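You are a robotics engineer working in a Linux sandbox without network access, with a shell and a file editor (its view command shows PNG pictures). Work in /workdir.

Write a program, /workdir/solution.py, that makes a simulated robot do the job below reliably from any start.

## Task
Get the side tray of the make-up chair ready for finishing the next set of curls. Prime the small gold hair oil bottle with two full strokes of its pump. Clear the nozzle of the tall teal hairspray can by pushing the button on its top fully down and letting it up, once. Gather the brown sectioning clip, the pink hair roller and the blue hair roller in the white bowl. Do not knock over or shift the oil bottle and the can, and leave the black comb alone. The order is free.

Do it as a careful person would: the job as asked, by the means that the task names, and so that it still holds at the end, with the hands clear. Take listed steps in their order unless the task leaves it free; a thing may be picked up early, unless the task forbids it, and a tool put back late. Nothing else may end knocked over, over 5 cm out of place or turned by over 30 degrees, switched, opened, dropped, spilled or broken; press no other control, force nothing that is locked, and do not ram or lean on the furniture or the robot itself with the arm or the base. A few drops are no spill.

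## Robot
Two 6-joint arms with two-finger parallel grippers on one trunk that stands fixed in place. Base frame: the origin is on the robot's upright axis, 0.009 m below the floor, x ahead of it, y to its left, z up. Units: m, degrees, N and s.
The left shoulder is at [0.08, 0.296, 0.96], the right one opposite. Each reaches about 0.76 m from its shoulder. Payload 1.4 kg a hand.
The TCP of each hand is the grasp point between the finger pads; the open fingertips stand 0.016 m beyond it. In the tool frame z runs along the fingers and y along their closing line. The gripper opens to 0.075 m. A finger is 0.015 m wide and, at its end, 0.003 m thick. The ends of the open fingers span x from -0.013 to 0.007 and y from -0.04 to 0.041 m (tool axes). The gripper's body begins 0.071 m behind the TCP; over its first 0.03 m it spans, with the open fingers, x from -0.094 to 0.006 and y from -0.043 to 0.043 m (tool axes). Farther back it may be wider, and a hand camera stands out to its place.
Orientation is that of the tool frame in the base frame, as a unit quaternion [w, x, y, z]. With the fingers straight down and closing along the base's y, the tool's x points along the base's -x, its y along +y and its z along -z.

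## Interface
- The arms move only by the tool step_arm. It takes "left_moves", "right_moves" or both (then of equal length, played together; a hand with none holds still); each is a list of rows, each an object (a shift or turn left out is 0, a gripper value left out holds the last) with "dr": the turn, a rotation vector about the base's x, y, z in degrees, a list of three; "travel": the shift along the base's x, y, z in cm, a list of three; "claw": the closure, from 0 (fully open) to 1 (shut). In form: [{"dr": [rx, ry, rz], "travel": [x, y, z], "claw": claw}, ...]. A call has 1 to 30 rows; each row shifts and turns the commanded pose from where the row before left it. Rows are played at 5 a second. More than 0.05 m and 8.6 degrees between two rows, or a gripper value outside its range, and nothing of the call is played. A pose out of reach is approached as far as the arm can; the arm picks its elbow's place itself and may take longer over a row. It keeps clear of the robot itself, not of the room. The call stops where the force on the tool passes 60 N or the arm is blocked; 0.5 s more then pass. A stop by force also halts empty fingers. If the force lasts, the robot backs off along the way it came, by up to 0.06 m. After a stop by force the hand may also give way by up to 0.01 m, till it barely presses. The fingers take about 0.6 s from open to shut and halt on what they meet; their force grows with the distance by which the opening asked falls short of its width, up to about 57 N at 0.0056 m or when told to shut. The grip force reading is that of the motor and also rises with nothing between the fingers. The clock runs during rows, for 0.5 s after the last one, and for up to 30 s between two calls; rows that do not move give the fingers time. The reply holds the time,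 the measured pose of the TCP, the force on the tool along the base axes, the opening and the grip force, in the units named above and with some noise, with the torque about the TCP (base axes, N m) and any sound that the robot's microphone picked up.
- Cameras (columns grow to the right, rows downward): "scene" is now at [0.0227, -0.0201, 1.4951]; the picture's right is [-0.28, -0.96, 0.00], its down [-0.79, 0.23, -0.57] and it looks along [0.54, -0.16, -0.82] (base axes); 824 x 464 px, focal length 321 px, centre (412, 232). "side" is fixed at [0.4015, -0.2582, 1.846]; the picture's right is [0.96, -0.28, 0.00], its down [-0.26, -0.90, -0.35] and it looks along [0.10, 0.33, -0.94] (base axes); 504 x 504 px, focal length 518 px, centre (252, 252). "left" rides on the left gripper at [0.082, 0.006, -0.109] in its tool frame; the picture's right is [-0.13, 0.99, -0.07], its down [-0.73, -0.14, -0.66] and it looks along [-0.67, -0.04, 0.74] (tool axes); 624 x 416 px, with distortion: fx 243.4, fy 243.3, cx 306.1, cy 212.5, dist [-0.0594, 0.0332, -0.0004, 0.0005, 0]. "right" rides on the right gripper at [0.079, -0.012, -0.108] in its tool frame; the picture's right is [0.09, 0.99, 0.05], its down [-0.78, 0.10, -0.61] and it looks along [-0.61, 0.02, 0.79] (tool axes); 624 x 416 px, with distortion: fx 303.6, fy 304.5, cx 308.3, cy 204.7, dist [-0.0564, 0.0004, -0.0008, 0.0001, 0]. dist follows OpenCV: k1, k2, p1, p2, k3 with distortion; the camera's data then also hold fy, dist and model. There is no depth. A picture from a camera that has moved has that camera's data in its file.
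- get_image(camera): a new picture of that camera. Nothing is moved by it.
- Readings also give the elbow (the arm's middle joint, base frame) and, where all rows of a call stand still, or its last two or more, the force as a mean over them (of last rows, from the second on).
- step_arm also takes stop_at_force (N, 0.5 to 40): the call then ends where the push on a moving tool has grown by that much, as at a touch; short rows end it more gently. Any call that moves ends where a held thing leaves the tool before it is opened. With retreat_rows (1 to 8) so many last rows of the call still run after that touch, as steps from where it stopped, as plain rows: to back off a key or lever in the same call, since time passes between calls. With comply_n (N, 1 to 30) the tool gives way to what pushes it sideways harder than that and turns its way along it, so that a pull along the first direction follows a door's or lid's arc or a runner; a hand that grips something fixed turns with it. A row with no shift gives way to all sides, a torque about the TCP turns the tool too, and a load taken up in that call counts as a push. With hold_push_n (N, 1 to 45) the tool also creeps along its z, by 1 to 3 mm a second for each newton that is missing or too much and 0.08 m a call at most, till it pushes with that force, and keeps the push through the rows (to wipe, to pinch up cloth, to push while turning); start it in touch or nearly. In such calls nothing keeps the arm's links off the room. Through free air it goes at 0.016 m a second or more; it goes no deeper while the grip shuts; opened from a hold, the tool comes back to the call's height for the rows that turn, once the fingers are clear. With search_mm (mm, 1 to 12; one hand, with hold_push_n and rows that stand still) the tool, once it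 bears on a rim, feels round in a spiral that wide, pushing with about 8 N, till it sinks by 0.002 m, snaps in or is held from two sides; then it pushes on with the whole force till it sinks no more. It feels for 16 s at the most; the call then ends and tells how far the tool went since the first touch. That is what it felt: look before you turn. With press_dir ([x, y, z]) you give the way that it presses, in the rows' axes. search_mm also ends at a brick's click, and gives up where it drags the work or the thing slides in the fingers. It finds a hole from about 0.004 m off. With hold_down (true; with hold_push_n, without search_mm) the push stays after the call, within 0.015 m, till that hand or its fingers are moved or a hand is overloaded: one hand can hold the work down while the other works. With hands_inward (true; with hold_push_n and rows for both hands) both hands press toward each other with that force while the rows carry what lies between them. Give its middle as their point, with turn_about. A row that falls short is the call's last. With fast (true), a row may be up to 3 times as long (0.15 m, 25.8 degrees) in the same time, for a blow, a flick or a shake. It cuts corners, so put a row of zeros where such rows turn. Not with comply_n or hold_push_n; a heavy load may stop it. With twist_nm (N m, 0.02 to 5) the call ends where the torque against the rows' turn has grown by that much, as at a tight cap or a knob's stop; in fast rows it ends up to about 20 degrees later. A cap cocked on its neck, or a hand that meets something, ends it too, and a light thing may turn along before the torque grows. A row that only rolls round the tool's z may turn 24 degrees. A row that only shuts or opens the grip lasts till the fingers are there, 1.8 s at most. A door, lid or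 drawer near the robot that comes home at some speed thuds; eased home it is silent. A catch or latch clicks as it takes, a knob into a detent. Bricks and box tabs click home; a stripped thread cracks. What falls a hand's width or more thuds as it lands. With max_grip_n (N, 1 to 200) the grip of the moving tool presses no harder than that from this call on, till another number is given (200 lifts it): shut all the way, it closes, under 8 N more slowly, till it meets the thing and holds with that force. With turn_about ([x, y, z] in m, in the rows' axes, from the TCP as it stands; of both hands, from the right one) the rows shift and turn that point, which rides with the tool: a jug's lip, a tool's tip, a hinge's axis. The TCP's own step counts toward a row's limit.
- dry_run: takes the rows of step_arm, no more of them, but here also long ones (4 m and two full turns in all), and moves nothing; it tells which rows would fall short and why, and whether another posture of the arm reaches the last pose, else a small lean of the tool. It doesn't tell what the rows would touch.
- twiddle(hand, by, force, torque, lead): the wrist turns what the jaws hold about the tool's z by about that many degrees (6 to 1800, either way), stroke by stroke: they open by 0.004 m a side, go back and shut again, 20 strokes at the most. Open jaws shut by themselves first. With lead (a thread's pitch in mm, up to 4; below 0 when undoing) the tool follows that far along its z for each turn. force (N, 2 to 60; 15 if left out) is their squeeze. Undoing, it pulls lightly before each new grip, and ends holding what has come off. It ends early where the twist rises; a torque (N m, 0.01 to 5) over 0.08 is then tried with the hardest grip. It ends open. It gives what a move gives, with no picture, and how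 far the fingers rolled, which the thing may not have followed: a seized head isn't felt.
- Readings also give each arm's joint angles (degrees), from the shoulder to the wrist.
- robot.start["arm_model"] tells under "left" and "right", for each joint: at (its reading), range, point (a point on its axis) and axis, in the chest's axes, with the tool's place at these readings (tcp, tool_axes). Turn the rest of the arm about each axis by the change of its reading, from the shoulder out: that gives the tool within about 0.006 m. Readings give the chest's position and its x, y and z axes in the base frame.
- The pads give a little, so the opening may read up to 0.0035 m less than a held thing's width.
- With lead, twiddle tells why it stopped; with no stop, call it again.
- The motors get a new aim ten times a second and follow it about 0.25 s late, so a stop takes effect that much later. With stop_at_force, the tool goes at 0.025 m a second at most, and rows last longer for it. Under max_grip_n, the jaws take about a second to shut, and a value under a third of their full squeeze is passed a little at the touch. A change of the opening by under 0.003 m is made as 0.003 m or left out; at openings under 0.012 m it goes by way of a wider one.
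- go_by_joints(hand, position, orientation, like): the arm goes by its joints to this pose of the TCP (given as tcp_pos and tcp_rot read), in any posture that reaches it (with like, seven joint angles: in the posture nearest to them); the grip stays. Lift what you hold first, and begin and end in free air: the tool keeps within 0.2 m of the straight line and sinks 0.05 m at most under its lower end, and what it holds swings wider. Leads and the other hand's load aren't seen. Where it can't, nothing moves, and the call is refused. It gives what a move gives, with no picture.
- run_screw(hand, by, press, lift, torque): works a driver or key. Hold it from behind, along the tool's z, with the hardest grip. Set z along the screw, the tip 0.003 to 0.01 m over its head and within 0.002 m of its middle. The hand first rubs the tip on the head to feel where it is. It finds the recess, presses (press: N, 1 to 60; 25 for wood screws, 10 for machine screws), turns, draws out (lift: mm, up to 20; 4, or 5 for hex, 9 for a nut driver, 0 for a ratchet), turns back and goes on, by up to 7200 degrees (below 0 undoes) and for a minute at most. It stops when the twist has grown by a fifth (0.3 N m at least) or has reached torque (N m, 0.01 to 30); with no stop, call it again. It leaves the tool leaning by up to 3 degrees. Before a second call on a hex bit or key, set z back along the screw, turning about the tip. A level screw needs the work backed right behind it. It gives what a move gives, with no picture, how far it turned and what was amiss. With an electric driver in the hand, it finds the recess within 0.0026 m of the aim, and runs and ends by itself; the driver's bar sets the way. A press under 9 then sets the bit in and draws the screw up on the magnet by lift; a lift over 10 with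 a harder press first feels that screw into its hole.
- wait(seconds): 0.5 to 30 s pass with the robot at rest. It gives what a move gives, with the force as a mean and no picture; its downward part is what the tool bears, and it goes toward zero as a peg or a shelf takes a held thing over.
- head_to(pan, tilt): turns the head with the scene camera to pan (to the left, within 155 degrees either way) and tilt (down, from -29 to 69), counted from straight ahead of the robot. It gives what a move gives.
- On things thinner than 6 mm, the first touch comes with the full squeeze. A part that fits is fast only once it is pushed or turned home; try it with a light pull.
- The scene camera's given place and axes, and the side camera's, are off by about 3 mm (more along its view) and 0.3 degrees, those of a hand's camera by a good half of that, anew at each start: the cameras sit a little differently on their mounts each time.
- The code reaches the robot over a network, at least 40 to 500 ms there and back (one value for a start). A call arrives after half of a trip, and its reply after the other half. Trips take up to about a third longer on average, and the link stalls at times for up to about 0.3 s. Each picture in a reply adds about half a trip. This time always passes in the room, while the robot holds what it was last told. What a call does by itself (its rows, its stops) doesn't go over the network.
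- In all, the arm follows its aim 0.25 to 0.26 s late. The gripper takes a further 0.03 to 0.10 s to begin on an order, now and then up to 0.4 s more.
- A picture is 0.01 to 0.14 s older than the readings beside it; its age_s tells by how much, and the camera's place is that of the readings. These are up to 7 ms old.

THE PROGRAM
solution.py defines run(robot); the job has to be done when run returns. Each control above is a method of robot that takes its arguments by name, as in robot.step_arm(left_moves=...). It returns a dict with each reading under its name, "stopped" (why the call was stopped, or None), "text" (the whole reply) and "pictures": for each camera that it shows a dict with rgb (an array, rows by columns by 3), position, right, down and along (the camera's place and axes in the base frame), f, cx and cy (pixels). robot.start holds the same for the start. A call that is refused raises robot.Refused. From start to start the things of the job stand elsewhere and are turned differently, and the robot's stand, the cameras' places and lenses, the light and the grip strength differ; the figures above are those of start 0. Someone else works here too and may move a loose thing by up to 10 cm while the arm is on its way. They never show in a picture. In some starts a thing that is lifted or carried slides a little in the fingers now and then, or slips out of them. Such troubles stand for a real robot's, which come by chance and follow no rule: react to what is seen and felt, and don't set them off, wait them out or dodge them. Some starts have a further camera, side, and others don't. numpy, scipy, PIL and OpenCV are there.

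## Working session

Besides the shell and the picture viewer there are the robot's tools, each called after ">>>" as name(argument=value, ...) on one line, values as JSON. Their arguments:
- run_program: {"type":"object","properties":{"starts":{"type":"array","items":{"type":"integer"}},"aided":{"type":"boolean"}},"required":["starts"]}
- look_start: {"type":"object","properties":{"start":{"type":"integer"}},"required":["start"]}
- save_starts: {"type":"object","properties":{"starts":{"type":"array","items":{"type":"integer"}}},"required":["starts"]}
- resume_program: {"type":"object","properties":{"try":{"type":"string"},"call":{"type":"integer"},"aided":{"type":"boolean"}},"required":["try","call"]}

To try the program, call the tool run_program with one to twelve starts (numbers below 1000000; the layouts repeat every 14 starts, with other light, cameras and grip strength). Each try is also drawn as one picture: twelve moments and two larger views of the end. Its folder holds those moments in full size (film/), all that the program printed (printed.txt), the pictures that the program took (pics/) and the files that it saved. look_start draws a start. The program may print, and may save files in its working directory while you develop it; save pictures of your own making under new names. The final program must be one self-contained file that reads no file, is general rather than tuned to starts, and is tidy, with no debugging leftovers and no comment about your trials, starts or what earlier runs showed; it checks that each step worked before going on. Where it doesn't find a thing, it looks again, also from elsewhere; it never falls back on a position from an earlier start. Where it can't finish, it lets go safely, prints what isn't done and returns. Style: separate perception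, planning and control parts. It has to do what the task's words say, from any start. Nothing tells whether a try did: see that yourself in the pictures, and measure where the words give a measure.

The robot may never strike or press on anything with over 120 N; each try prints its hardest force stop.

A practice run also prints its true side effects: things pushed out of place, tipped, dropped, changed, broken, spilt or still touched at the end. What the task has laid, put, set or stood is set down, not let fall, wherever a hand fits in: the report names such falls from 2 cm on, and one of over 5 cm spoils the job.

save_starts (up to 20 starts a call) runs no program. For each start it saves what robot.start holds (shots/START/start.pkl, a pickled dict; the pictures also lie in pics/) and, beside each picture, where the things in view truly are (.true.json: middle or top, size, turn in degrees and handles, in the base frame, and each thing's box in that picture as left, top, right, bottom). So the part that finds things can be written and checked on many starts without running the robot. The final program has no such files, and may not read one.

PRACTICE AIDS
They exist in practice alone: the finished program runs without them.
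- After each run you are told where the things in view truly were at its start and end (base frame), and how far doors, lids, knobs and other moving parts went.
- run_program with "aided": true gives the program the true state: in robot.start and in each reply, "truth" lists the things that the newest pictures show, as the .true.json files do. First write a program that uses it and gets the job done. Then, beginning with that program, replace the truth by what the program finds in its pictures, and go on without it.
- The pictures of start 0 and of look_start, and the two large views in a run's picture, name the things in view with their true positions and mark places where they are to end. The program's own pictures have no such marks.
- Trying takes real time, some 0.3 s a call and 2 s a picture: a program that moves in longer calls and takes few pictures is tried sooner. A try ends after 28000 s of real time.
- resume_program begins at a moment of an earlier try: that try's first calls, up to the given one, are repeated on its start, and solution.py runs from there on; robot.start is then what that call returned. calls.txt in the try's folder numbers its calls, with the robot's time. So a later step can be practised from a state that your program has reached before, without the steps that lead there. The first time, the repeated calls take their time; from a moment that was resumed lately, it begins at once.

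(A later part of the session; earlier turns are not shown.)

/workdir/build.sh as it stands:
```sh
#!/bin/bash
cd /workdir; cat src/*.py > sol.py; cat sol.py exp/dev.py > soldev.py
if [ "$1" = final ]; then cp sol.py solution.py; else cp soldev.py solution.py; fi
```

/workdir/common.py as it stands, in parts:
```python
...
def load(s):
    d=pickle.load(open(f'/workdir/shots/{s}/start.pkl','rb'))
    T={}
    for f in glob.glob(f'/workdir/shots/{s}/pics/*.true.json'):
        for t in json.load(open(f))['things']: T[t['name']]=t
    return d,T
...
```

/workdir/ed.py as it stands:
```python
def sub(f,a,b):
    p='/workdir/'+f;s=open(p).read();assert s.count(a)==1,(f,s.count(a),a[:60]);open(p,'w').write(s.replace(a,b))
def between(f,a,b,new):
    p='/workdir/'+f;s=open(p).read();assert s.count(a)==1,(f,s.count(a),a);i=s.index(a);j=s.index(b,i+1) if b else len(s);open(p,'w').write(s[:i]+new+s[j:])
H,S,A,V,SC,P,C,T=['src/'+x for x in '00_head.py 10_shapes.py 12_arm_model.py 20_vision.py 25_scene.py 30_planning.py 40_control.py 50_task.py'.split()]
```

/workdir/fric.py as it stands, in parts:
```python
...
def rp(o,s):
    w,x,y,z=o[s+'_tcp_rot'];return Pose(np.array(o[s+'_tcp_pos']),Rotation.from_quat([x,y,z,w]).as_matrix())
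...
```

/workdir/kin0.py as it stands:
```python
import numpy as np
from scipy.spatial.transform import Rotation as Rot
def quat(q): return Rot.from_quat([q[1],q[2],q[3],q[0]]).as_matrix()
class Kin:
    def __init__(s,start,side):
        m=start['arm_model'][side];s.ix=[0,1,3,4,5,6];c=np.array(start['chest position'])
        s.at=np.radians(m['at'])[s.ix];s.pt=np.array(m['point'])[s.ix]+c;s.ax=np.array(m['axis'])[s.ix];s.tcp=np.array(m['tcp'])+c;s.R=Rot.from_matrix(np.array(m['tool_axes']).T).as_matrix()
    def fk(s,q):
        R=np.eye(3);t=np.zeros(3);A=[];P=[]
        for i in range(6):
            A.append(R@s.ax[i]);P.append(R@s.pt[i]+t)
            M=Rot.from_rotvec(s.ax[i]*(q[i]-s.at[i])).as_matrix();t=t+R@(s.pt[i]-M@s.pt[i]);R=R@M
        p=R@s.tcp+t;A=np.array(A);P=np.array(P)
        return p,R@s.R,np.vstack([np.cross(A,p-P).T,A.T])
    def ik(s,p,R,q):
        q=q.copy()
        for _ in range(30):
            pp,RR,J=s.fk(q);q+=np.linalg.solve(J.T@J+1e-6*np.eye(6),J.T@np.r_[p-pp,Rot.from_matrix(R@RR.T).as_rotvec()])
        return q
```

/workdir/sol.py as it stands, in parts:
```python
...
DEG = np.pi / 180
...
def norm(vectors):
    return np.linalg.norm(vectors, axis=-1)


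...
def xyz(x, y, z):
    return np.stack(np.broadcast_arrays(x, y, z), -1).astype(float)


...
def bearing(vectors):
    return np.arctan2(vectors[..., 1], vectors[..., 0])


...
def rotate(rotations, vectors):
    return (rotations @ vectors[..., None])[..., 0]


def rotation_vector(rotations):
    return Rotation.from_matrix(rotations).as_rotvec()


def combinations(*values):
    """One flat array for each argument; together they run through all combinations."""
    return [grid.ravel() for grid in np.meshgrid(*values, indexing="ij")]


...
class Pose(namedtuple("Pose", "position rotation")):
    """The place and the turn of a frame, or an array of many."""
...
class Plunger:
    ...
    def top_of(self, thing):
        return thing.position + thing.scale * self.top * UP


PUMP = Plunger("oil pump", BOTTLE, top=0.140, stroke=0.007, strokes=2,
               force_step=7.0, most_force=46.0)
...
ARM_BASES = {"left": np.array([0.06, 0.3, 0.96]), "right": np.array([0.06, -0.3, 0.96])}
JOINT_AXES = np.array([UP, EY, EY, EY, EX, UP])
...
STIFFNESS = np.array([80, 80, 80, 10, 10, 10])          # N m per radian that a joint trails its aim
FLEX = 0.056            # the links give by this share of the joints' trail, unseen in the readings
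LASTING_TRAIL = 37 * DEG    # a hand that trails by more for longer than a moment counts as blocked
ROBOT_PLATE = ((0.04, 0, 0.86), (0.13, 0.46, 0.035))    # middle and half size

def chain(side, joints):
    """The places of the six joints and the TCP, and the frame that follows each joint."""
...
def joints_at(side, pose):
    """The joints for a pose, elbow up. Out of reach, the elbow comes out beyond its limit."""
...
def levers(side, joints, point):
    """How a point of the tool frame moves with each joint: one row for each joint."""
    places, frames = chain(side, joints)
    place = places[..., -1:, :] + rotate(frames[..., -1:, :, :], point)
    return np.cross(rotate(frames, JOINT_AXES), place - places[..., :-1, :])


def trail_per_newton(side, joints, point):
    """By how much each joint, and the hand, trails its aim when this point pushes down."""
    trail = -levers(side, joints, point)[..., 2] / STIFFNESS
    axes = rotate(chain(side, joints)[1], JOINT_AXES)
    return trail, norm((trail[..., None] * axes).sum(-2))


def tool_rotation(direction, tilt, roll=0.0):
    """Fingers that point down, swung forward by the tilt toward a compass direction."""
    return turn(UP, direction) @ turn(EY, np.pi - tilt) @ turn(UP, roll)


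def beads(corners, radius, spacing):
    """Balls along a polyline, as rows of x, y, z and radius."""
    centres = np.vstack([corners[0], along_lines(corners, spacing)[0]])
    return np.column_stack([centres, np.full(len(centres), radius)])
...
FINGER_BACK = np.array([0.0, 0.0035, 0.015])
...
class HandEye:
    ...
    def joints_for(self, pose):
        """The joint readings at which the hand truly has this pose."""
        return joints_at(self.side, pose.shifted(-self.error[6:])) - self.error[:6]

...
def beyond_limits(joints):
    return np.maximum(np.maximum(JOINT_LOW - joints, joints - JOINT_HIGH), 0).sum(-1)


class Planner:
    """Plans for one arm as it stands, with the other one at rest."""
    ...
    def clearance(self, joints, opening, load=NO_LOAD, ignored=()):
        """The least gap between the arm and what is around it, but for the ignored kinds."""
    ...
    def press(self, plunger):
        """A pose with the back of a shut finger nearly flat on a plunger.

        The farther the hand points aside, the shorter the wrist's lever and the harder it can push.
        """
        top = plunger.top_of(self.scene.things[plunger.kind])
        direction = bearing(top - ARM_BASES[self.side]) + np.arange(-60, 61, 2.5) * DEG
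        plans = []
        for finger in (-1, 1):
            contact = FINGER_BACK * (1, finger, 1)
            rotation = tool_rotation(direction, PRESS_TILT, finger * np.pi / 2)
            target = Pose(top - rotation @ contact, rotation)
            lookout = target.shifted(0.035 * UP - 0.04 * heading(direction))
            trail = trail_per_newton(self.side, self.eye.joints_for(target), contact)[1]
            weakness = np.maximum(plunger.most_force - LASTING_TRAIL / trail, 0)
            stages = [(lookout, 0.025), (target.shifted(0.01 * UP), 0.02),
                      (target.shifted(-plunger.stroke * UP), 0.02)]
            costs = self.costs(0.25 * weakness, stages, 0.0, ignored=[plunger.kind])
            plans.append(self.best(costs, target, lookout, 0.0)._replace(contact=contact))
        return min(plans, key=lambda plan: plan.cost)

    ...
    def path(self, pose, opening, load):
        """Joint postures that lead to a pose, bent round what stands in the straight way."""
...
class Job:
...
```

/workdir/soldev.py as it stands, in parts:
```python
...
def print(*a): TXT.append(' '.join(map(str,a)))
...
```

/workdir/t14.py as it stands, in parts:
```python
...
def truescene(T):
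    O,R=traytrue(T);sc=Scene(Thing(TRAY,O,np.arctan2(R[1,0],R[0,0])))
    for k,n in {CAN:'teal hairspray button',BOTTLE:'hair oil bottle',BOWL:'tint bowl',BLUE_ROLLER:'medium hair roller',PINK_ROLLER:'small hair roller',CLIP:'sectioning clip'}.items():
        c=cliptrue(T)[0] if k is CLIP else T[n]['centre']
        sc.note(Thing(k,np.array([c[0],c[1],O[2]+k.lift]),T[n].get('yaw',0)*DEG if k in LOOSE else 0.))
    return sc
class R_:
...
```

```bash
cd /workdir && export OMP_NUM_THREADS=1 && cat fric.py | head -40; cat t14.py; cat > t19.py <<'E'
from fric import *
def rd(o,s):
    j=(np.delete(o[f"{s}_joint angles"],2)-(0,0,0,0,90,0))*DEG
    return j*((-1,1,1,1,-1,-1) if s=='left' else 1)
import os
for r in sorted(os.listdir('runs')):
    if not os.path.exists(f'runs/{r}/log.pkl'): continue
    L=pickle.load(open(f'runs/{r}/log.pkl','rb'));cmd={s:rp(L[0][2],s) for s in ('left','right')};prev=dict(cmd);done=False
    if L[0][2]['clock']>1: continue
    for i,(n,k,o) in enumerate(L):
        if n!='step_arm' or done: continue
        for s in cmd:
            if s+'_moves' not in k: continue
            rows=[]
            for row in k[s+'_moves']:
                cmd[s]=Pose(cmd[s].position+np.array(row.get('travel',[0,0,0]))/100,Rotation.from_rotvec(np.array(row.get('dr',[0,0,0]))*DEG).as_matrix()@cmd[s].rotation);rows.append(cmd[s])
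            P=rp(o,s)
            f=lambda c,P:'%.3f %.1f %s'%(norm(P.position-c.position),norm(rotation_vector(P.rotation@c.rotation.T))/DEG,((joints_at(s,c)-joints_at(s,P))/DEG).round(1))
            if o['stopped']:
                print(r,i,'STOP',o['stopped'][:90],'q',(joints_at(s,prev[s])/DEG).round())
                for j,c in enumerate(rows): print('      ',j+1,f(c,prev[s]))
                done=True
            elif norm(P.position-cmd[s].position)>.16: print(r,i,f(cmd[s],P))
            prev[s]=P
E
python t19.py; cat runs/020_start0/printed.txt | head -30
```

```text
import sys,glob,pickle
from sol import *
np.set_printoptions(suppress=True,linewidth=220,precision=2)
def rp(o,s):
    w,x,y,z=o[s+'_tcp_rot'];return Pose(np.array(o[s+'_tcp_pos']),Rotation.from_quat([x,y,z,w]).as_matrix())
def data(r):
    L=pickle.load(open(glob.glob(f'/workdir/runs/{r}*/log.pkl')[0],'rb'))
    cmd={s:rp(L[0][2],s) for s in ('left','right')};q={s:joints_at(s,cmd[s]) for s in cmd};out=[]
    for i,(n,k,o) in enumerate(L):
        if n!='step_arm': continue
        for s in cmd:
            if s+'_moves' not in k: continue
            for row in k[s+'_moves']:
                cmd[s]=Pose(cmd[s].position+np.array(row['travel'])/100,Rotation.from_rotvec(np.array(row.get('dr',[0,0,0]))*DEG).as_matrix()@cmd[s].rotation)
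            qq=joints_at(s,rp(o,s));out.append((i,s,(qq-q[s])/DEG,(joints_at(s,cmd[s])-qq)/DEG,qq/DEG,o.get(s+'_mean force')));q[s]=qq
    return out
if __name__=='__main__':
    for i,s,d,l,q,F in data(sys.argv[1]):
        if abs(l).max()<2.5: print(i,s[0],' '.join('%6.1f:%5.2f'%(a,b) for a,b in zip(d,l)),F)
from common import *
from sol import *
import time,sys
from kin0 import quat
np.set_printoptions(suppress=True,linewidth=220)
def truescene(T):
    O,R=traytrue(T);sc=Scene(Thing(TRAY,O,np.arctan2(R[1,0],R[0,0])))
    for k,n in {CAN:'teal hairspray button',BOTTLE:'hair oil bottle',BOWL:'tint bowl',BLUE_ROLLER:'medium hair roller',PINK_ROLLER:'small hair roller',CLIP:'sectioning clip'}.items():
        c=cliptrue(T)[0] if k is CLIP else T[n]['centre']
        sc.note(Thing(k,np.array([c[0],c[1],O[2]+k.lift]),T[n].get('yaw',0)*DEG if k in LOOSE else 0.))
    return sc
class R_:
    def __init__(s,d): s.start=d
def one(s):
    d,T=load(s);job=Job(R_(d));job.scene=sc=truescene(T);out=[f'{s} mount '+str([((a.eye.mount.position-a.eye.given_mount.position)*1000).round(1) for a in job.arms.values()])]
    J={k:a.joints for k,a in job.arms.items()}
    def P(side): return Planner(sc,job.arms[side].eye,J[side],arm_rods(o:=('left' if side=='right' else 'right'),J[o]))
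    def do(tag,f,ign=(),sides=J,load=NO_LOAD):
        t=time.time();p=min((f(P(k)) for k in sides),key=lambda p:p.cost);pl=P(p.side);q=pl.eye.joints_for(p.target);t1=time.time()
        try: path=pl.path(p.lookout,p.opening,load);g=pl.clearance(path,p.opening,load).min()
        except Trouble: g=-1
        J[p.side]=pl.eye.joints_for(p.lookout)
        out.append(f'{tag} {p.side[0]} c{p.cost:.1f} t{np.arccos(-p.target.rotation[2,2].clip(-1,1))/DEG:.0f} s{q[0]/DEG:.0f} r{q[5]/DEG:.0f} g{pl.clearance(q[None],p.opening,ignored=ign)[0]*1000:.0f}/{g*1000:.0f} {t1-t:.0f}+{time.time()-t1:.0f}s');return p
    for k in J: do('rest',lambda p:p.rest(.075),sides=[k])
    rest=dict(J)
    for k in J: do('over',lambda p:p.overview(sc.tray.to_base(-.06*EX[None])[0]),sides=[k]);J['left']=rest['left']
    for pl in (PUMP,BUTTON): do(pl.name[-4:],lambda p:p.press(pl),[pl.kind])
    for k in LOOSE:
        J.update(rest)
        g=do(k.name[:4],lambda p:p.grasp(k),[k]);h=hold(sc.things.pop(k),g.target);J[g.side]=joints_at(g.side,g.target.shifted(.09*UP))
        p=do('put',lambda p:p.placing(h),list(filter(sc.in_bowl,LOOSE)),[g.side],load_balls(h));pose=p.target.carrying(h.pose);sc.note(Thing(k,pose.position,bearing(pose.rotation[:,0])))
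        o=pose.position-sc.things[BOWL].position;out[-1]+=f' @{norm(o[:2])*1000:.0f},{o[2]*1000:.0f}'
    return ' | '.join(out)
if __name__=='__main__':
    from multiprocessing import Pool
    for o in Pool(2).imap(one,[int(x) for x in sys.argv[1:]] or range(14)): print(o)
006_start10 47 0.163 29.7 [ 0.1  5.6  4.1 20.   0.2  0.2]
006_start10 49 0.171 31.3 [ 0.1  5.9  4.4 21.   0.2  0.2]
006_start10 51 0.180 33.1 [-0.   6.2  4.6 22.4 -0.1  0.1]
006_start10 53 0.190 34.7 [-0.   6.5  5.1 23.  -0.1  0.2]
006_start10 55 0.199 36.6 [ 0.1  6.8  5.3 24.5  0.2  0.2]
006_start10 57 0.206 38.2 [ 0.   6.8  5.6 25.8  0.   0.1]
006_start10 59 STOP stopped in row 4 (right hand): the arm was blocked (hand on something outside); the comman q [  7.  27. 123. -42.  -2.  -1.]
       1 0.211 39.1 [ 0.   7.   5.7 26.5  0.   0.1]
       2 0.216 40.1 [ 0.   7.1  5.8 27.2  0.   0.1]
       3 0.216 40.1 [ 0.   7.1  5.8 27.2  0.   0.1]
       4 0.216 40.1 [ 0.   7.1  5.8 27.2  0.   0.1]
007_start10 41 0.166 32.5 [ 0.   8.8  6.4 17.3  0.1 -0.2]
007_start10 43 0.177 35.0 [ 0.1  9.4  7.1 18.4  0.1 -0.2]
007_start10 45 0.189 37.5 [ 0.  10.1  7.7 19.6  0.1 -0.2]
007_start10 47 STOP stopped in row 4 (right hand): the arm was blocked (hand on something outside); the comman q [ 7. 38. 75. 33. -1. -1.]
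       1 0.195 38.8 [ 0.  10.5  8.  20.3  0.1 -0.2]
       2 0.201 40.2 [ 0.  10.9  8.3 21.   0.2 -0.2]
       3 0.201 40.2 [ 0.  10.9  8.3 21.   0.2 -0.2]
       4 0.201 40.2 [ 0.  10.9  8.3 21.   0.2 -0.2]
008_start10 19 0.172 31.6 [ 0.   5.6  4.6 21.3 -0.   0.1]
008_start10 22 STOP stopped in row 6 (right hand): the arm was blocked (hand on something outside); the comman q [  7.  26. 121. -37.  -1.  -1.]
       1 0.186 34.4 [ 0.   6.1  5.1 23.2  0.   0.1]
       2 0.201 37.2 [ 0.   6.7  5.5 25.   0.   0.1]
       3 0.215 40.0 [ 0.   7.2  5.9 26.9  0.   0.1]
       4 0.215 40.0 [ 0.   7.2  5.9 26.9  0.   0.1]
       5 0.215 40.0 [ 0.   7.2  5.9 26.9  0.   0.1]
       6 0.215 40.0 [ 0.   7.2  5.9 26.9  0.   0.1]
009_start10 16 0.171 31.0 [ 0.   6.   4.7 20.3  0.1 -0. ]
009_start10 19 STOP stopped in row 7 (right hand): the arm was blocked (hand on something outside); the comman q [  7.  26. 121. -36.  -2.  -1.]
       1 0.193 35.2 [ 0.   6.8  5.3 23.1  0.1  0. ]
       2 0.214 39.4 [ 0.   7.6  5.9 25.8  0.1  0. ]
       3 0.235 43.6 [ 0.   8.4  6.6 28.6  0.1  0. ]
       4 0.256 47.8 [ 0.   9.2  7.2 31.4  0.2  0. ]
       5 0.276 52.0 [ 0.  10.   7.8 34.1  0.2  0. ]
       6 0.296 56.2 [ 0.  10.8  8.5 36.9  0.2  0. ]
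       7 0.315 60.4 [ 0.  11.6  9.1 39.7  0.2  0. ]
       8 0.333 64.6 [ 0.  12.4  9.7 42.4  0.2  0. ]
       9 0.333 64.6 [ 0.  12.4  9.7 42.4  0.2  0. ]
       10 0.333 64.6 [ 0.  12.4  9.7 42.4  0.2  0. ]
       11 0.333 64.6 [ 0.  12.4  9.7 42.4  0.2  0. ]
       12 0.333 64.6 [ 0.  12.4  9.7 42.4  0.2  0. ]
       13 0.315 60.4 [ 0.  11.6  9.1 39.7  0.2  0. ]
       14 0.296 56.2 [ 0.  10.8  8.5 36.9  0.2  0. ]
       15 0.276 52.0 [ 0.  10.   7.8 34.1  0.2  0. ]
       16 0.256 47.8 [ 0.   9.2  7.2 31.4  0.2  0. ]
       17 0.235 43.6 [ 0.   8.4  6.6 28.6  0.1  0. ]
       18 0.214 39.4 [ 0.   7.6  5.9 25.8  0.1  0. ]
       19 0.193 35.2 [ 0.   6.8  5.3 23.1  0.1  0. ]
       20 0.171 31.0 [ 0.   6.   4.7 20.3  0.1 -0. ]
       21 0.171 31.0 [ 0.   6.   4.7 20.3  0.1 -0. ]
       22 0.171 31.0 [ 0.   6.   4.7 20.3  0.1 -0. ]
010_start10 23 0.182 33.2 [ 0.   6.3  5.  21.9  0.2 -0.1]
010_start10 26 0.208 38.4 [ 0.1  7.1  5.8 25.5  0.1 -0.1]
010_start10 29 STOP stopped in row 1 (right hand): the arm was blocked (hand on something outside); the comman q [  7.  26. 121. -36.  -2.  -1.]
       1 0.239 44.7 [ 0.1  8.3  6.7 29.7  0.1 -0.1]
011_start10 15 STOP stopped in row 6 (right hand): the arm was blocked (hand on something outside); the comman q [  7.  25. 121. -37.  -1.  -1.]
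       1 0.197 36.0 [ 0.1  7.   5.4 23.6 -0.1  0.1]
       2 0.240 44.4 [ 0.1  8.6  6.7 29.2 -0.1  0.1]
       3 0.280 52.8 [ 0.1 10.2  7.9 34.7 -0.   0.1]
       4 0.280 52.8 [ 0.1 10.2  7.9 34.7 -0.   0.1]
       5 0.280 52.8 [ 0.1 10.2  7.9 34.7 -0.   0.1]
       6 0.280 52.8 [ 0.1 10.2  7.9 34.7 -0.   0.1]
       7 0.280 52.8 [ 0.1 10.2  7.9 34.7 -0.   0.1]
       8 0.280 52.8 [ 0.1 10.2  7.9 34.7 -0.   0.1]
       9 0.280 52.8 [ 0.1 10.2  7.9 34.7 -0.   0.1]
       10 0.280 52.8 [ 0.1 10.2  7.9 34.7 -0.   0.1]
       11 0.280 52.8 [ 0.1 10.2  7.9 34.7 -0.   0.1]
       12 0.280 52.8 [ 0.1 10.2  7.9 34.7 -0.   0.1]
       13 0.280 52.8 [ 0.1 10.2  7.9 34.7 -0.   0.1]
       14 0.280 52.8 [ 0.1 10.2  7.9 34.7 -0.   0.1]
       15 0.240 44.4 [ 0.1  8.6  6.7 29.2 -0.1  0.1]
       16 0.197 36.0 [ 0.1  7.   5.4 23.6 -0.1  0.1]
       17 0.153 27.6 [ 0.1  5.4  4.1 18.1 -0.1  0.1]
       18 0.153 27.6 [ 0.1  5.4  4.1 18.1 -0.1  0.1]
       19 0.153 27.6 [ 0.1  5.4  4.1 18.1 -0.1  0.1]
014_start10 30 0.172 34.5 [ 0.1 10.7  7.5 16.3  1.9  0.1]
014_start10 63 0.160 31.9 [ 0.   9.9  7.1 14.8  2.1 -0. ]
014_start10 65 0.179 36.2 [-0.1 11.5  7.8 16.9  2.3 -0. ]
015_start0 20 0.206 36.0 [-0.1  9.8  6.8 19.5  0.1 -0.2]
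015_start0 59 0.195 34.9 [ 0.  10.1  5.5 19.3  0.1  0. ]
015_start0 80 0.171 28.2 [ 0.2  6.8  4.2 17.2  0.2  0. ]
015_start12 24 0.187 36.4 [-0.1 11.   7.2 18.1  2.5 -0.1]
015_start12 26 0.188 36.6 [-0.1 11.   7.3 18.2  2.5 -0.1]
015_start12 49 0.190 37.1 [-0.1 11.9  6.1 19.1  2.6 -0.3]
015_start12 51 0.191 37.3 [-0.1 11.9  6.1 19.2  2.6 -0.3]
015_start2 198 0.183 30.1 [ 0.   7.5  5.1 17.6 -0.1 -0. ]
015_start2 228 0.193 30.2 [ 0.1  7.   4.8 18.3  0.  -0. ]
015_start3 26 0.170 33.4 [-0.  12.8  7.2 13.2 -3.7  0. ]
015_start3 28 0.188 37.3 [-0.1 14.1  8.5 14.4 -4.2  0.1]
015_start3 53 0.165 32.4 [ 0.1 12.3  7.2 12.7 -4.1  0.3]
015_start3 55 0.181 36.0 [ 0.  13.4  8.6 13.7 -4.6  0.1]
015_start7 34 0.173 32.2 [-0.3 15.   8.4  8.3  4.8 -1.3]
015_start7 71 0.160 29.0 [ 0.1 13.5  8.4  6.6  4.5 -1. ]
015_start7 73 0.174 32.0 [-0.  15.2  8.5  7.9  4.9 -1.2]
019_start0 25 0.191 28.9 [ 0.  10.   5.5 14.4 11.7 -5.2]
019_start0 27 STOP stopped in row 10 (right hand): the arm was blocked (hand on something outside); the comma q [  3.  72.  40.  16. -51.  63.]
       1 0.194 29.3 [ 0.  10.2  5.6 14.6 11.9 -5.3]
       2 0.202 30.4 [ 0.  10.5  5.9 15.1 12.3 -5.4]
       3 0.212 32.0 [ 0.  11.1  6.2 15.8 13.  -5.7]
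       4 0.224 33.9 [ 0.  11.7  6.7 16.6 13.7 -5.9]
       5 0.236 35.7 [ 0.  12.3  7.1 17.4 14.4 -6.2]
       6 0.246 37.3 [ 0.  12.8  7.5 18.1 15.1 -6.5]
       7 0.253 38.5 [ 0.  13.2  7.8 18.6 15.5 -6.6]
       8 0.256 38.9 [ 0.  13.4  7.9 18.8 15.7 -6.7]
       9 0.256 38.9 [ 0.  13.4  7.9 18.8 15.7 -6.7]
       10 0.256 38.9 [ 0.  13.4  7.9 18.8 15.7 -6.7]
019_start2 33 0.171 25.9 [-0.   7.7  5.  14.5 -5.9  3.8]
019_start2 35 STOP stopped in row 11 (right hand): the arm was blocked (hand on something outside); the comma q [ 32.  71.  43.   6.  38. -75.]
       1 0.173 26.3 [-0.   7.8  5.  14.7 -6.   3.8]
       2 0.181 27.5 [-0.   8.2  5.2 15.4 -6.2  4. ]
       3 0.191 29.2 [-0.   8.7  5.5 16.4 -6.5  4.2]
       4 0.204 31.2 [-0.   9.4  5.8 17.6 -6.8  4.4]
       5 0.217 33.4 [-0.  10.   6.1 18.8 -7.2  4.7]
       6 0.230 35.4 [-0.  10.7  6.4 20.  -7.6  4.9]
       7 0.240 37.2 [-0.  11.2  6.7 21.1 -7.9  5.1]
       8 0.247 38.4 [-0.  11.6  6.9 21.8 -8.1  5.3]
       9 0.250 38.8 [-0.  11.7  6.9 22.  -8.2  5.3]
       10 0.250 38.8 [-0.  11.7  6.9 22.  -8.2  5.3]
       11 0.250 38.8 [-0.  11.7  6.9 22.  -8.2  5.3]
019_start4 30 STOP stopped in row 7 (right hand): the arm was blocked; the commanded pose is now the measured q [-33.  48.  83.  28. -68.  24.]
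       1 0.154 26.0 [ 0.1  8.9  5.1  0.8 24.  -6. ]
       2 0.163 27.8 [ 0.1  9.6  5.2  1.2 25.5 -6.4]
       3 0.175 29.8 [ 0.  10.5  5.4  1.6 27.2 -6.8]
       4 0.184 31.6 [ 0.  11.2  5.5  2.  28.7 -7.1]
       5 0.188 32.3 [ 0.  11.4  5.6  2.1 29.3 -7.3]
       6 0.188 32.3 [ 0.  11.4  5.6  2.1 29.3 -7.3]
       7 0.188 32.3 [ 0.  11.4  5.6  2.1 29.3 -7.3]
23.0 pos 0.206 rot 31.3 55.8 q [71.93 39.39 15.98] lag [10.67  6.17 15.51] r,z 654.1 908.3 [-2.57, -0.12, 24.08] 0.007 [0.68, -0.103, 0.836] 0
23.7 pos 0.211 rot 32.1 57.7 q [72.01 39.51 16.01] lag [10.95  6.21 16.01] r,z 653.6 907.0 [0.76, -0.23, 24.71] 0.007 [0.68, -0.103, 0.836] 0
24.4 pos 0.215 rot 33.2 59.7 q [71.92 40.27 15.27] lag [11.41  5.61 17.28] r,z 653.4 904.8 [3.31, 0.09, 24.75] 0.007 [0.68, -0.103, 0.836] 0
25.1 pos 0.219 rot 33.7 61.6 q [72.42 39.47 16.16] lag [11.27  6.56 16.91] r,z 653.2 903.0 [-1.84, 0.38, 24.75] 0.007 [0.68, -0.103, 0.836] 0
25.8 pos 0.226 rot 34.4 63.6 q [72.6 39.  16.8] lag [11.46  7.19 16.81] r,z 653.2 903.1 [0.19, 0.21, 25.77] 0.007 [0.68, -0.103, 0.836] 0
26.499999999999996 stopped in row 7 (right hand): the arm was blocked (hand on something outside); the commanded pose is now the measured one
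up 68.3 q [69.08 41.67 13.88] lag [-1.27 -2.27 -0.18] r,z 652.0 916.5 [11.25, 0.43, -1.34] -0.0 [0.669, -0.101, 0.836] 0
up 69.5 q [65.14 43.54 13.92] lag [-0.32 -4.13 -0.22] r,z 649.4 946.1 [6.28, 0.53, -1.65] -0.0 [0.669, -0.101, 0.836] 0
[ 0.09526029 -0.32362249 -4.13056181 -0.21816148 -0.88556334  0.60299002]
every row is in reach
gbj 70.3 q [65.18 43.49 14.  ] lag [-1.04  0.05 -0.08] r,z 649.5 947.2 [0.1, -0.4, 0.1] -0.0 [0.669, -0.101, 0.836] 0
None .03]
right_grip_width: 0.0
right_finger_force: 0.0
right_joint angles: [2.9, 65.2, 0.0, 43.5, 14.0, 38.0, 62.8]
right_elbow: [0.3191, -0.2869, 1.0709]
chest position: [-0.0001, 0.0003, 0.96]
chest axes: [[1.0, 0.0, 0.0], [0.0, 1.0, 0.0], [0.0, 0.0, 1.0]]
head pan, tilt: [-16.3, 55.4]
stops so far: 1
[ 0.01287549 -1.00886133  0.05237207 -0.15354661  0.03947004 -0.00446331]
[-0.07445754 -1.53707598  2.67976989 -1.65193691 -0.33742695  0.19216953]
[ 0.30171766  0.2281061   2.63656506 -0.77812834  0.28345287  0.19629147]
```

```bash
cd /workdir && export OMP_NUM_THREADS=1 && cat > t20.py <<'E'
from fric import *
def show(r,a,b,s):
    L=pickle.load(open(f'runs/{r}/log.pkl','rb'))
    for i in range(a,b):
        n,k,o=L[i];T={t['name']:t for t in o.get('truth',[])}
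        print(r,i,n,len(k.get(s+'_moves',[])),o.get('clock'),o.get(s+'_joint angles'),o.get(s+'_tcp_pos'),o.get(s+'_contact_force'),o.get('sound'),o.get('stopped'),T.get('hair oil bottle',{}).get('centre'),T.get('hair oil bottle',{}).get('tilt'))
    return L
L=show('019_start4',27,34,'right');print(L[30][2]['text'])
show('019_start0',161,168,'left')
show('019_start2',74,79,'right')
E
python t20.py; cat runs/019_start4/calls.txt | sed -n 28,34p | cut -c1-200
```

```text
019_start4 27 get_image 0 None None None None None None [0.536, -0.391, 0.83] 0
019_start4 28 step_arm 7 57.0 [-32.9, 47.9, 0.0, 82.7, 28.3, 21.9, 24.4] [0.5222, -0.4071, 0.8972] [0.3, 0.4, 27.9] None None [0.536, -0.391, 0.83] 0
019_start4 29 get_image 0 None None None None None None [0.536, -0.391, 0.83] 0
019_start4 30 step_arm 7 60.0 [-32.9, 47.7, 0.0, 82.1, 30.2, 17.1, 25.8] [0.5192, -0.4017, 0.9151] [-0.2, -1.5, 4.5] None stopped in row 7 (right hand): the arm was blocked; the commanded pose is now the measured one [0.55, -0.385, 0.833] 14
019_start4 31 step_arm 3 61.1 [-32.9, 47.7, 0.0, 82.0, 29.4, 21.4, 25.0] [0.5227, -0.407, 0.9037] [-0.5, 0.1, 2.3] None None [0.611, -0.375, 0.794] 90
019_start4 32 step_arm 3 62.4 [-32.9, 45.5, 0.0, 83.0, 28.7, 21.9, 24.6] [0.5224, -0.4072, 0.9146] [2.2, -2.1, -1.8] None None [0.611, -0.375, 0.794] 90
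019_start4 33 step_arm 3 63.5 [-32.9, 43.2, 0.0, 83.3, 28.1, 22.1, 24.8] [0.524, -0.4078, 0.9299] [2.6, -3.1, -1.7] None None [0.611, -0.375, 0.794] 90
clock: 60.0
left_tcp_pos: [0.1927, 0.4101, 1.0209]
left_tcp_rot: [0.124, -0.336, 0.933, 0.046]
left_contact_force: [0.7, -0.8, -0.1]
left_mean force: [1.91, 0.27, 1.79]
left_ft_torque: [-0.01, -0.01, 0.0]
left_grip_width: 0.0749
left_finger_force: 0.1
left_joint angles: [-39.5, -25.0, 0.0, 113.8, 76.0, 90.2, 0.0]
left_elbow: [-0.0109, 0.2419, 1.199]
right_tcp_pos: [0.5192, -0.4017, 0.9151]
right_tcp_rot: [0.176, 0.298, 0.741, 0.575]
right_contact_force: [-0.2, -1.5, 4.5]
right_mean force: [1.23, 0.25, 33.6]
right_ft_torque: [0.07, 0.07, -0.02]
right_grip_width: 0.0
right_finger_force: 0.1
right_joint angles: [-32.9, 47.7, 0.0, 82.1, 30.2, 17.1, 25.8]
right_elbow: [0.241, -0.4169, 1.1379]
right joints allow a turn about the tool's z of: [90.0, -150.0]
chest position: [-0.0002, -0.0001, 0.9602]
chest axes: [[1.0, -0.0001, 0.0002], [0.0001, 1.0, 0.0], [-0.0002, 0.0, 1.0]]
head pan, tilt: [-12.4, 45.0]
stops so far: 1
stopped in row 7 (right hand): the arm was blocked; the commanded pose is now the measured one
019_start0 161 step_arm 7 275.8 [13.7, 45.5, 0.0, 85.3, 21.0, 20.9, 31.3] [0.461, 0.0339, 0.9139] [-3.1, 1.1, 27.0] None None [0.466, 0.014, 0.836] 0
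019_start0 162 get_image 0 None None None None None None [0.466, 0.014, 0.836] 0
019_start0 163 step_arm 7 278.4 [13.7, 46.3, 0.0, 85.2, 21.4, 21.1, 31.0] [0.4605, 0.0342, 0.9078] [-0.3, 0.2, 31.1] None None [0.466, 0.014, 0.836] 0
019_start0 164 get_image 0 None None None None None None [0.466, 0.014, 0.836] 0
019_start0 165 step_arm 7 280.4 [13.6, 45.0, 0.0, 85.1, 20.4, 16.2, 32.4] [0.4573, 0.0332, 0.9311] [-1.8, -0.9, 5.3] None stopped in row 5 (left hand): the arm was blocked (hand on something outside); the commanded pose is now the measured one [0.46, 0.018, 0.836] 0
019_start0 166 step_arm 3 281.5 [13.6, 45.0, 0.0, 85.1, 20.4, 16.6, 32.3] [0.4576, 0.0333, 0.9303] [-2.7, -0.6, 4.5] None None [0.46, 0.018, 0.836] 0
019_start0 167 step_arm 3 282.7 [13.5, 43.4, 0.0, 85.4, 21.4, 19.1, 31.2] [0.4595, 0.0346, 0.9339] [3.4, 0.8, -0.1] None None [0.461, 0.02, 0.836] 0
019_start2 74 get_image 0 None None None None None None [0.711, -0.055, 0.83] 4
019_start2 75 step_arm 9 119.9 [32.3, 84.8, 0.0, 12.7, 25.7, 130.0, -73.6] [0.703, -0.0584, 0.906] [-2.3, -1.3, 20.9] None None [0.714, -0.055, 0.83] 8
019_start2 76 get_image 0 None None None None None None [0.714, -0.055, 0.83] 8
019_start2 77 step_arm 23 122.1 [32.3, 81.7, 0.0, 18.5, 18.7, 131.6, -74.6] [0.7077, -0.0589, 0.9216] [-2.9, -0.9, 2.5] None stopped in row 3 (right hand): the arm was blocked (hand on something outside); the commanded pose is now the measured one [0.701, -0.056, 0.828] 0
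019_start2 78 step_arm 3 123.3 [32.3, 81.6, 0.0, 18.5, 20.7, 131.1, -74.4] [0.7054, -0.0596, 0.9169] [0.3, -0.5, -0.2] None None [0.701, -0.056, 0.828] 0
28 57.0 s step_arm
29 57.1 s get_image
30 60.0 s step_arm
31 61.1 s step_arm
32 62.4 s step_arm
33 63.5 s step_arm
34 65.2 s step_arm
```

```bash
cd /workdir && export OMP_NUM_THREADS=1 && cp -r src exp/src_v2 && cat > e.py <<'E'
from ed import *
sub(A,'''LASTING_TRAIL = 37 * DEG    # a hand that trails by more for longer than a moment counts as blocked
''','''# An arm counts as blocked if it trails its aim by more than this for longer than a moment.
LASTING_SHIFT, LASTING_TURN, LASTING_JOINT_TURN = 0.205, 35 * DEG, 26 * DEG
''')
between(A,'def trail_per_newton','def tool_rotation','''def trail_per_newton(side, joints, point):
    """By how much each joint trails its aim when a point of the tool pushes down."""
    return -levers(side, joints, point)[..., 2] / STIFFNESS


def lasting_force(side, joints, point):
    """The hardest downward push that the arm can keep up."""
    trail = trail_per_newton(side, joints, point)[..., None]
    shift = norm((trail * levers(side, joints, np.zeros(3))).sum(-2))
    twist = norm((trail * rotate(chain(side, joints)[1], JOINT_AXES)).sum(-2))
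    return np.min([LASTING_SHIFT / shift, LASTING_TURN / twist,
                   LASTING_JOINT_TURN / np.abs(trail).max((-2, -1))], 0)


''')
sub(P,'''            contact = FINGER_BACK * (1, finger, 1)
''','''            contact = FINGER_BACK * (1, -finger, 1)
''')
sub(P,'''            trail = trail_per_newton(self.side, self.eye.joints_for(target), contact)[1]
            weakness = np.maximum(plunger.most_force - LASTING_TRAIL / trail, 0)
''','''            strength = lasting_force(self.side, self.eye.joints_for(target), contact)
            weakness = np.maximum(plunger.most_force - strength, 0)
''')
E
python e.py && ./build.sh && cat > t21.py <<'E'
from t14 import *
for s in range(14):
  d,T=load(s);job=Job(R_(d));job.scene=sc=truescene(T)
  for PL in (PUMP,):
    top=PL.top_of(sc.things[PL.kind])
    side=min(ARM_BASES,key=lambda k:norm(top-ARM_BASES[k]));P=Planner(sc,job.arms[side].eye,job.arms[side].joints,[])
    ahead=bearing(top-ARM_BASES[side]);out=f'{s} {side[0]} r%.2f'%norm((top-ARM_BASES[side])[:2])
    veer,tilt,roll=combinations(np.arange(-120,121,5)*DEG,np.arange(15,70,3)*DEG,np.array([-90,90])*DEG)
    R=tool_rotation(ahead+veer,tilt,roll);c=xyz(.0,-.0035*np.sign(roll),.015);q=joints_at(side,Pose(top-rotate(R,c),R));F=lasting_force(side,q,c[:,None])
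    for m in (tilt>0,tilt>44*DEG,tilt>68*DEG):
        ok=np.flatnonzero(m&(beyond_limits(q)==0));ok=ok[np.argsort(-F[ok])[:1500]]
        g=P.clearance(q[ok],0.,ignored=[PL.kind]) if len(ok) else np.array([]);ok=ok[g>.018];g=g[g>.018]
        if not len(ok): out+=' | none';continue
        i=ok[0];out+=' | F %.0f v%.0f t%.0f r%.0f g%.0f '%(F[i],veer[i]/DEG,tilt[i]/DEG,roll[i]/DEG,g[0]*1000)+str((q[i]/DEG).round().astype(int).tolist())
    print(out)
E
python t21.py
```

```text
0 r r0.65 | F 23 v40 t69 r90 g35 [3, 64, 50, 9, -49, 63] | F 23 v40 t69 r90 g35 [3, 64, 50, 9, -49, 63] | F 23 v40 t69 r90 g35 [3, 64, 50, 9, -49, 63]
1 r r0.60 | F 29 v55 t69 r90 g35 [-15, 67, 41, 33, -63, 42] | F 29 v55 t69 r90 g35 [-15, 67, 41, 33, -63, 42] | F 29 v55 t69 r90 g35 [-15, 67, 41, 33, -63, 42]
2 r r0.69 | F 20 v-30 t66 r-90 g24 [33, 70, 39, 11, 38, -70] | F 20 v-30 t66 r-90 g24 [33, 70, 39, 11, 38, -70] | F 19 v30 t69 r90 g34 [9, 69, 45, 3, -39, 72]
3 r r0.52 | F 43 v30 t15 r90 g22 [8, 57, 36, 74, -9, 54] | F 36 v55 t45 r90 g30 [0, 51, 59, 51, -42, 27] | F 34 v-50 t69 r-90 g31 [35, 44, 90, 3, 61, -46]
4 r r0.49 | F 52 v50 t15 r90 g24 [-18, 55, 37, 79, -13, 34] | F 37 v50 t45 r90 g32 [-27, 38, 79, 41, -40, 32] | F 34 v50 t69 r90 g33 [-32, 37, 99, 3, -62, 44]
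5 r r0.53 | F 39 v15 t15 r90 g25 [21, 57, 36, 73, -5, 70] | F 34 v55 t45 r90 g32 [12, 55, 49, 56, -41, 28] | F 33 v50 t69 r90 g34 [8, 46, 85, 6, -61, 47]
6 r r0.48 | F 52 v50 t15 r90 g23 [-12, 53, 41, 78, -13, 34] | F 37 v50 t45 r90 g32 [-21, 37, 81, 40, -40, 32] | F 34 v50 t69 r90 g34 [-26, 36, 100, 3, -62, 44]
7 r r0.50 | F 48 v40 t15 r90 g21 [17, 54, 40, 75, -11, 44] | F 36 v50 t45 r90 g31 [9, 41, 75, 41, -40, 33] | F 35 v50 t69 r90 g33 [4, 40, 96, 3, -62, 45]
8 r r0.52 | F 43 v25 t15 r90 g27 [-13, 55, 37, 75, -8, 59] | F 36 v55 t45 r90 g33 [-21, 50, 57, 54, -42, 27] | F 34 v50 t69 r90 g35 [-26, 42, 89, 6, -61, 46]
9 r r0.43 | F 54 v50 t21 r90 g20 [6, 34, 76, 60, -18, 32] | F 38 v80 t45 r90 g19 [0, 52, 54, 80, -45, -9] | F 36 v-45 t69 r-90 g31 [40, 26, 119, -9, 60, -48]
10 r r0.54 | F 37 v5 t15 r90 g31 [3, 55, 36, 74, -3, 80] | F 34 v55 t45 r90 g34 [-6, 58, 42, 60, -41, 28] | F 33 v50 t69 r90 g35 [-10, 46, 82, 8, -60, 48]
11 r r0.58 | F 30 v55 t69 r90 g34 [-4, 63, 51, 27, -63, 42] | F 30 v55 t69 r90 g34 [-4, 63, 51, 27, -63, 42] | F 30 v55 t69 r90 g34 [-4, 63, 51, 27, -63, 42]
12 l r0.58 | F 30 v55 t69 r90 g32 [-40, 62, 52, 28, -63, 42] | F 30 v55 t69 r90 g32 [-40, 62, 52, 28, -63, 42] | F 30 v55 t69 r90 g32 [-40, 62, 52, 28, -63, 42]
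13 r r0.43 | F 64 v70 t15 r90 g19 [8, 45, 55, 77, -15, 13] | F 38 v80 t45 r90 g30 [-2, 52, 53, 82, -45, -9] | F 36 v-45 t69 r-90 g19 [38, 25, 119, -8, 60, -48]
```

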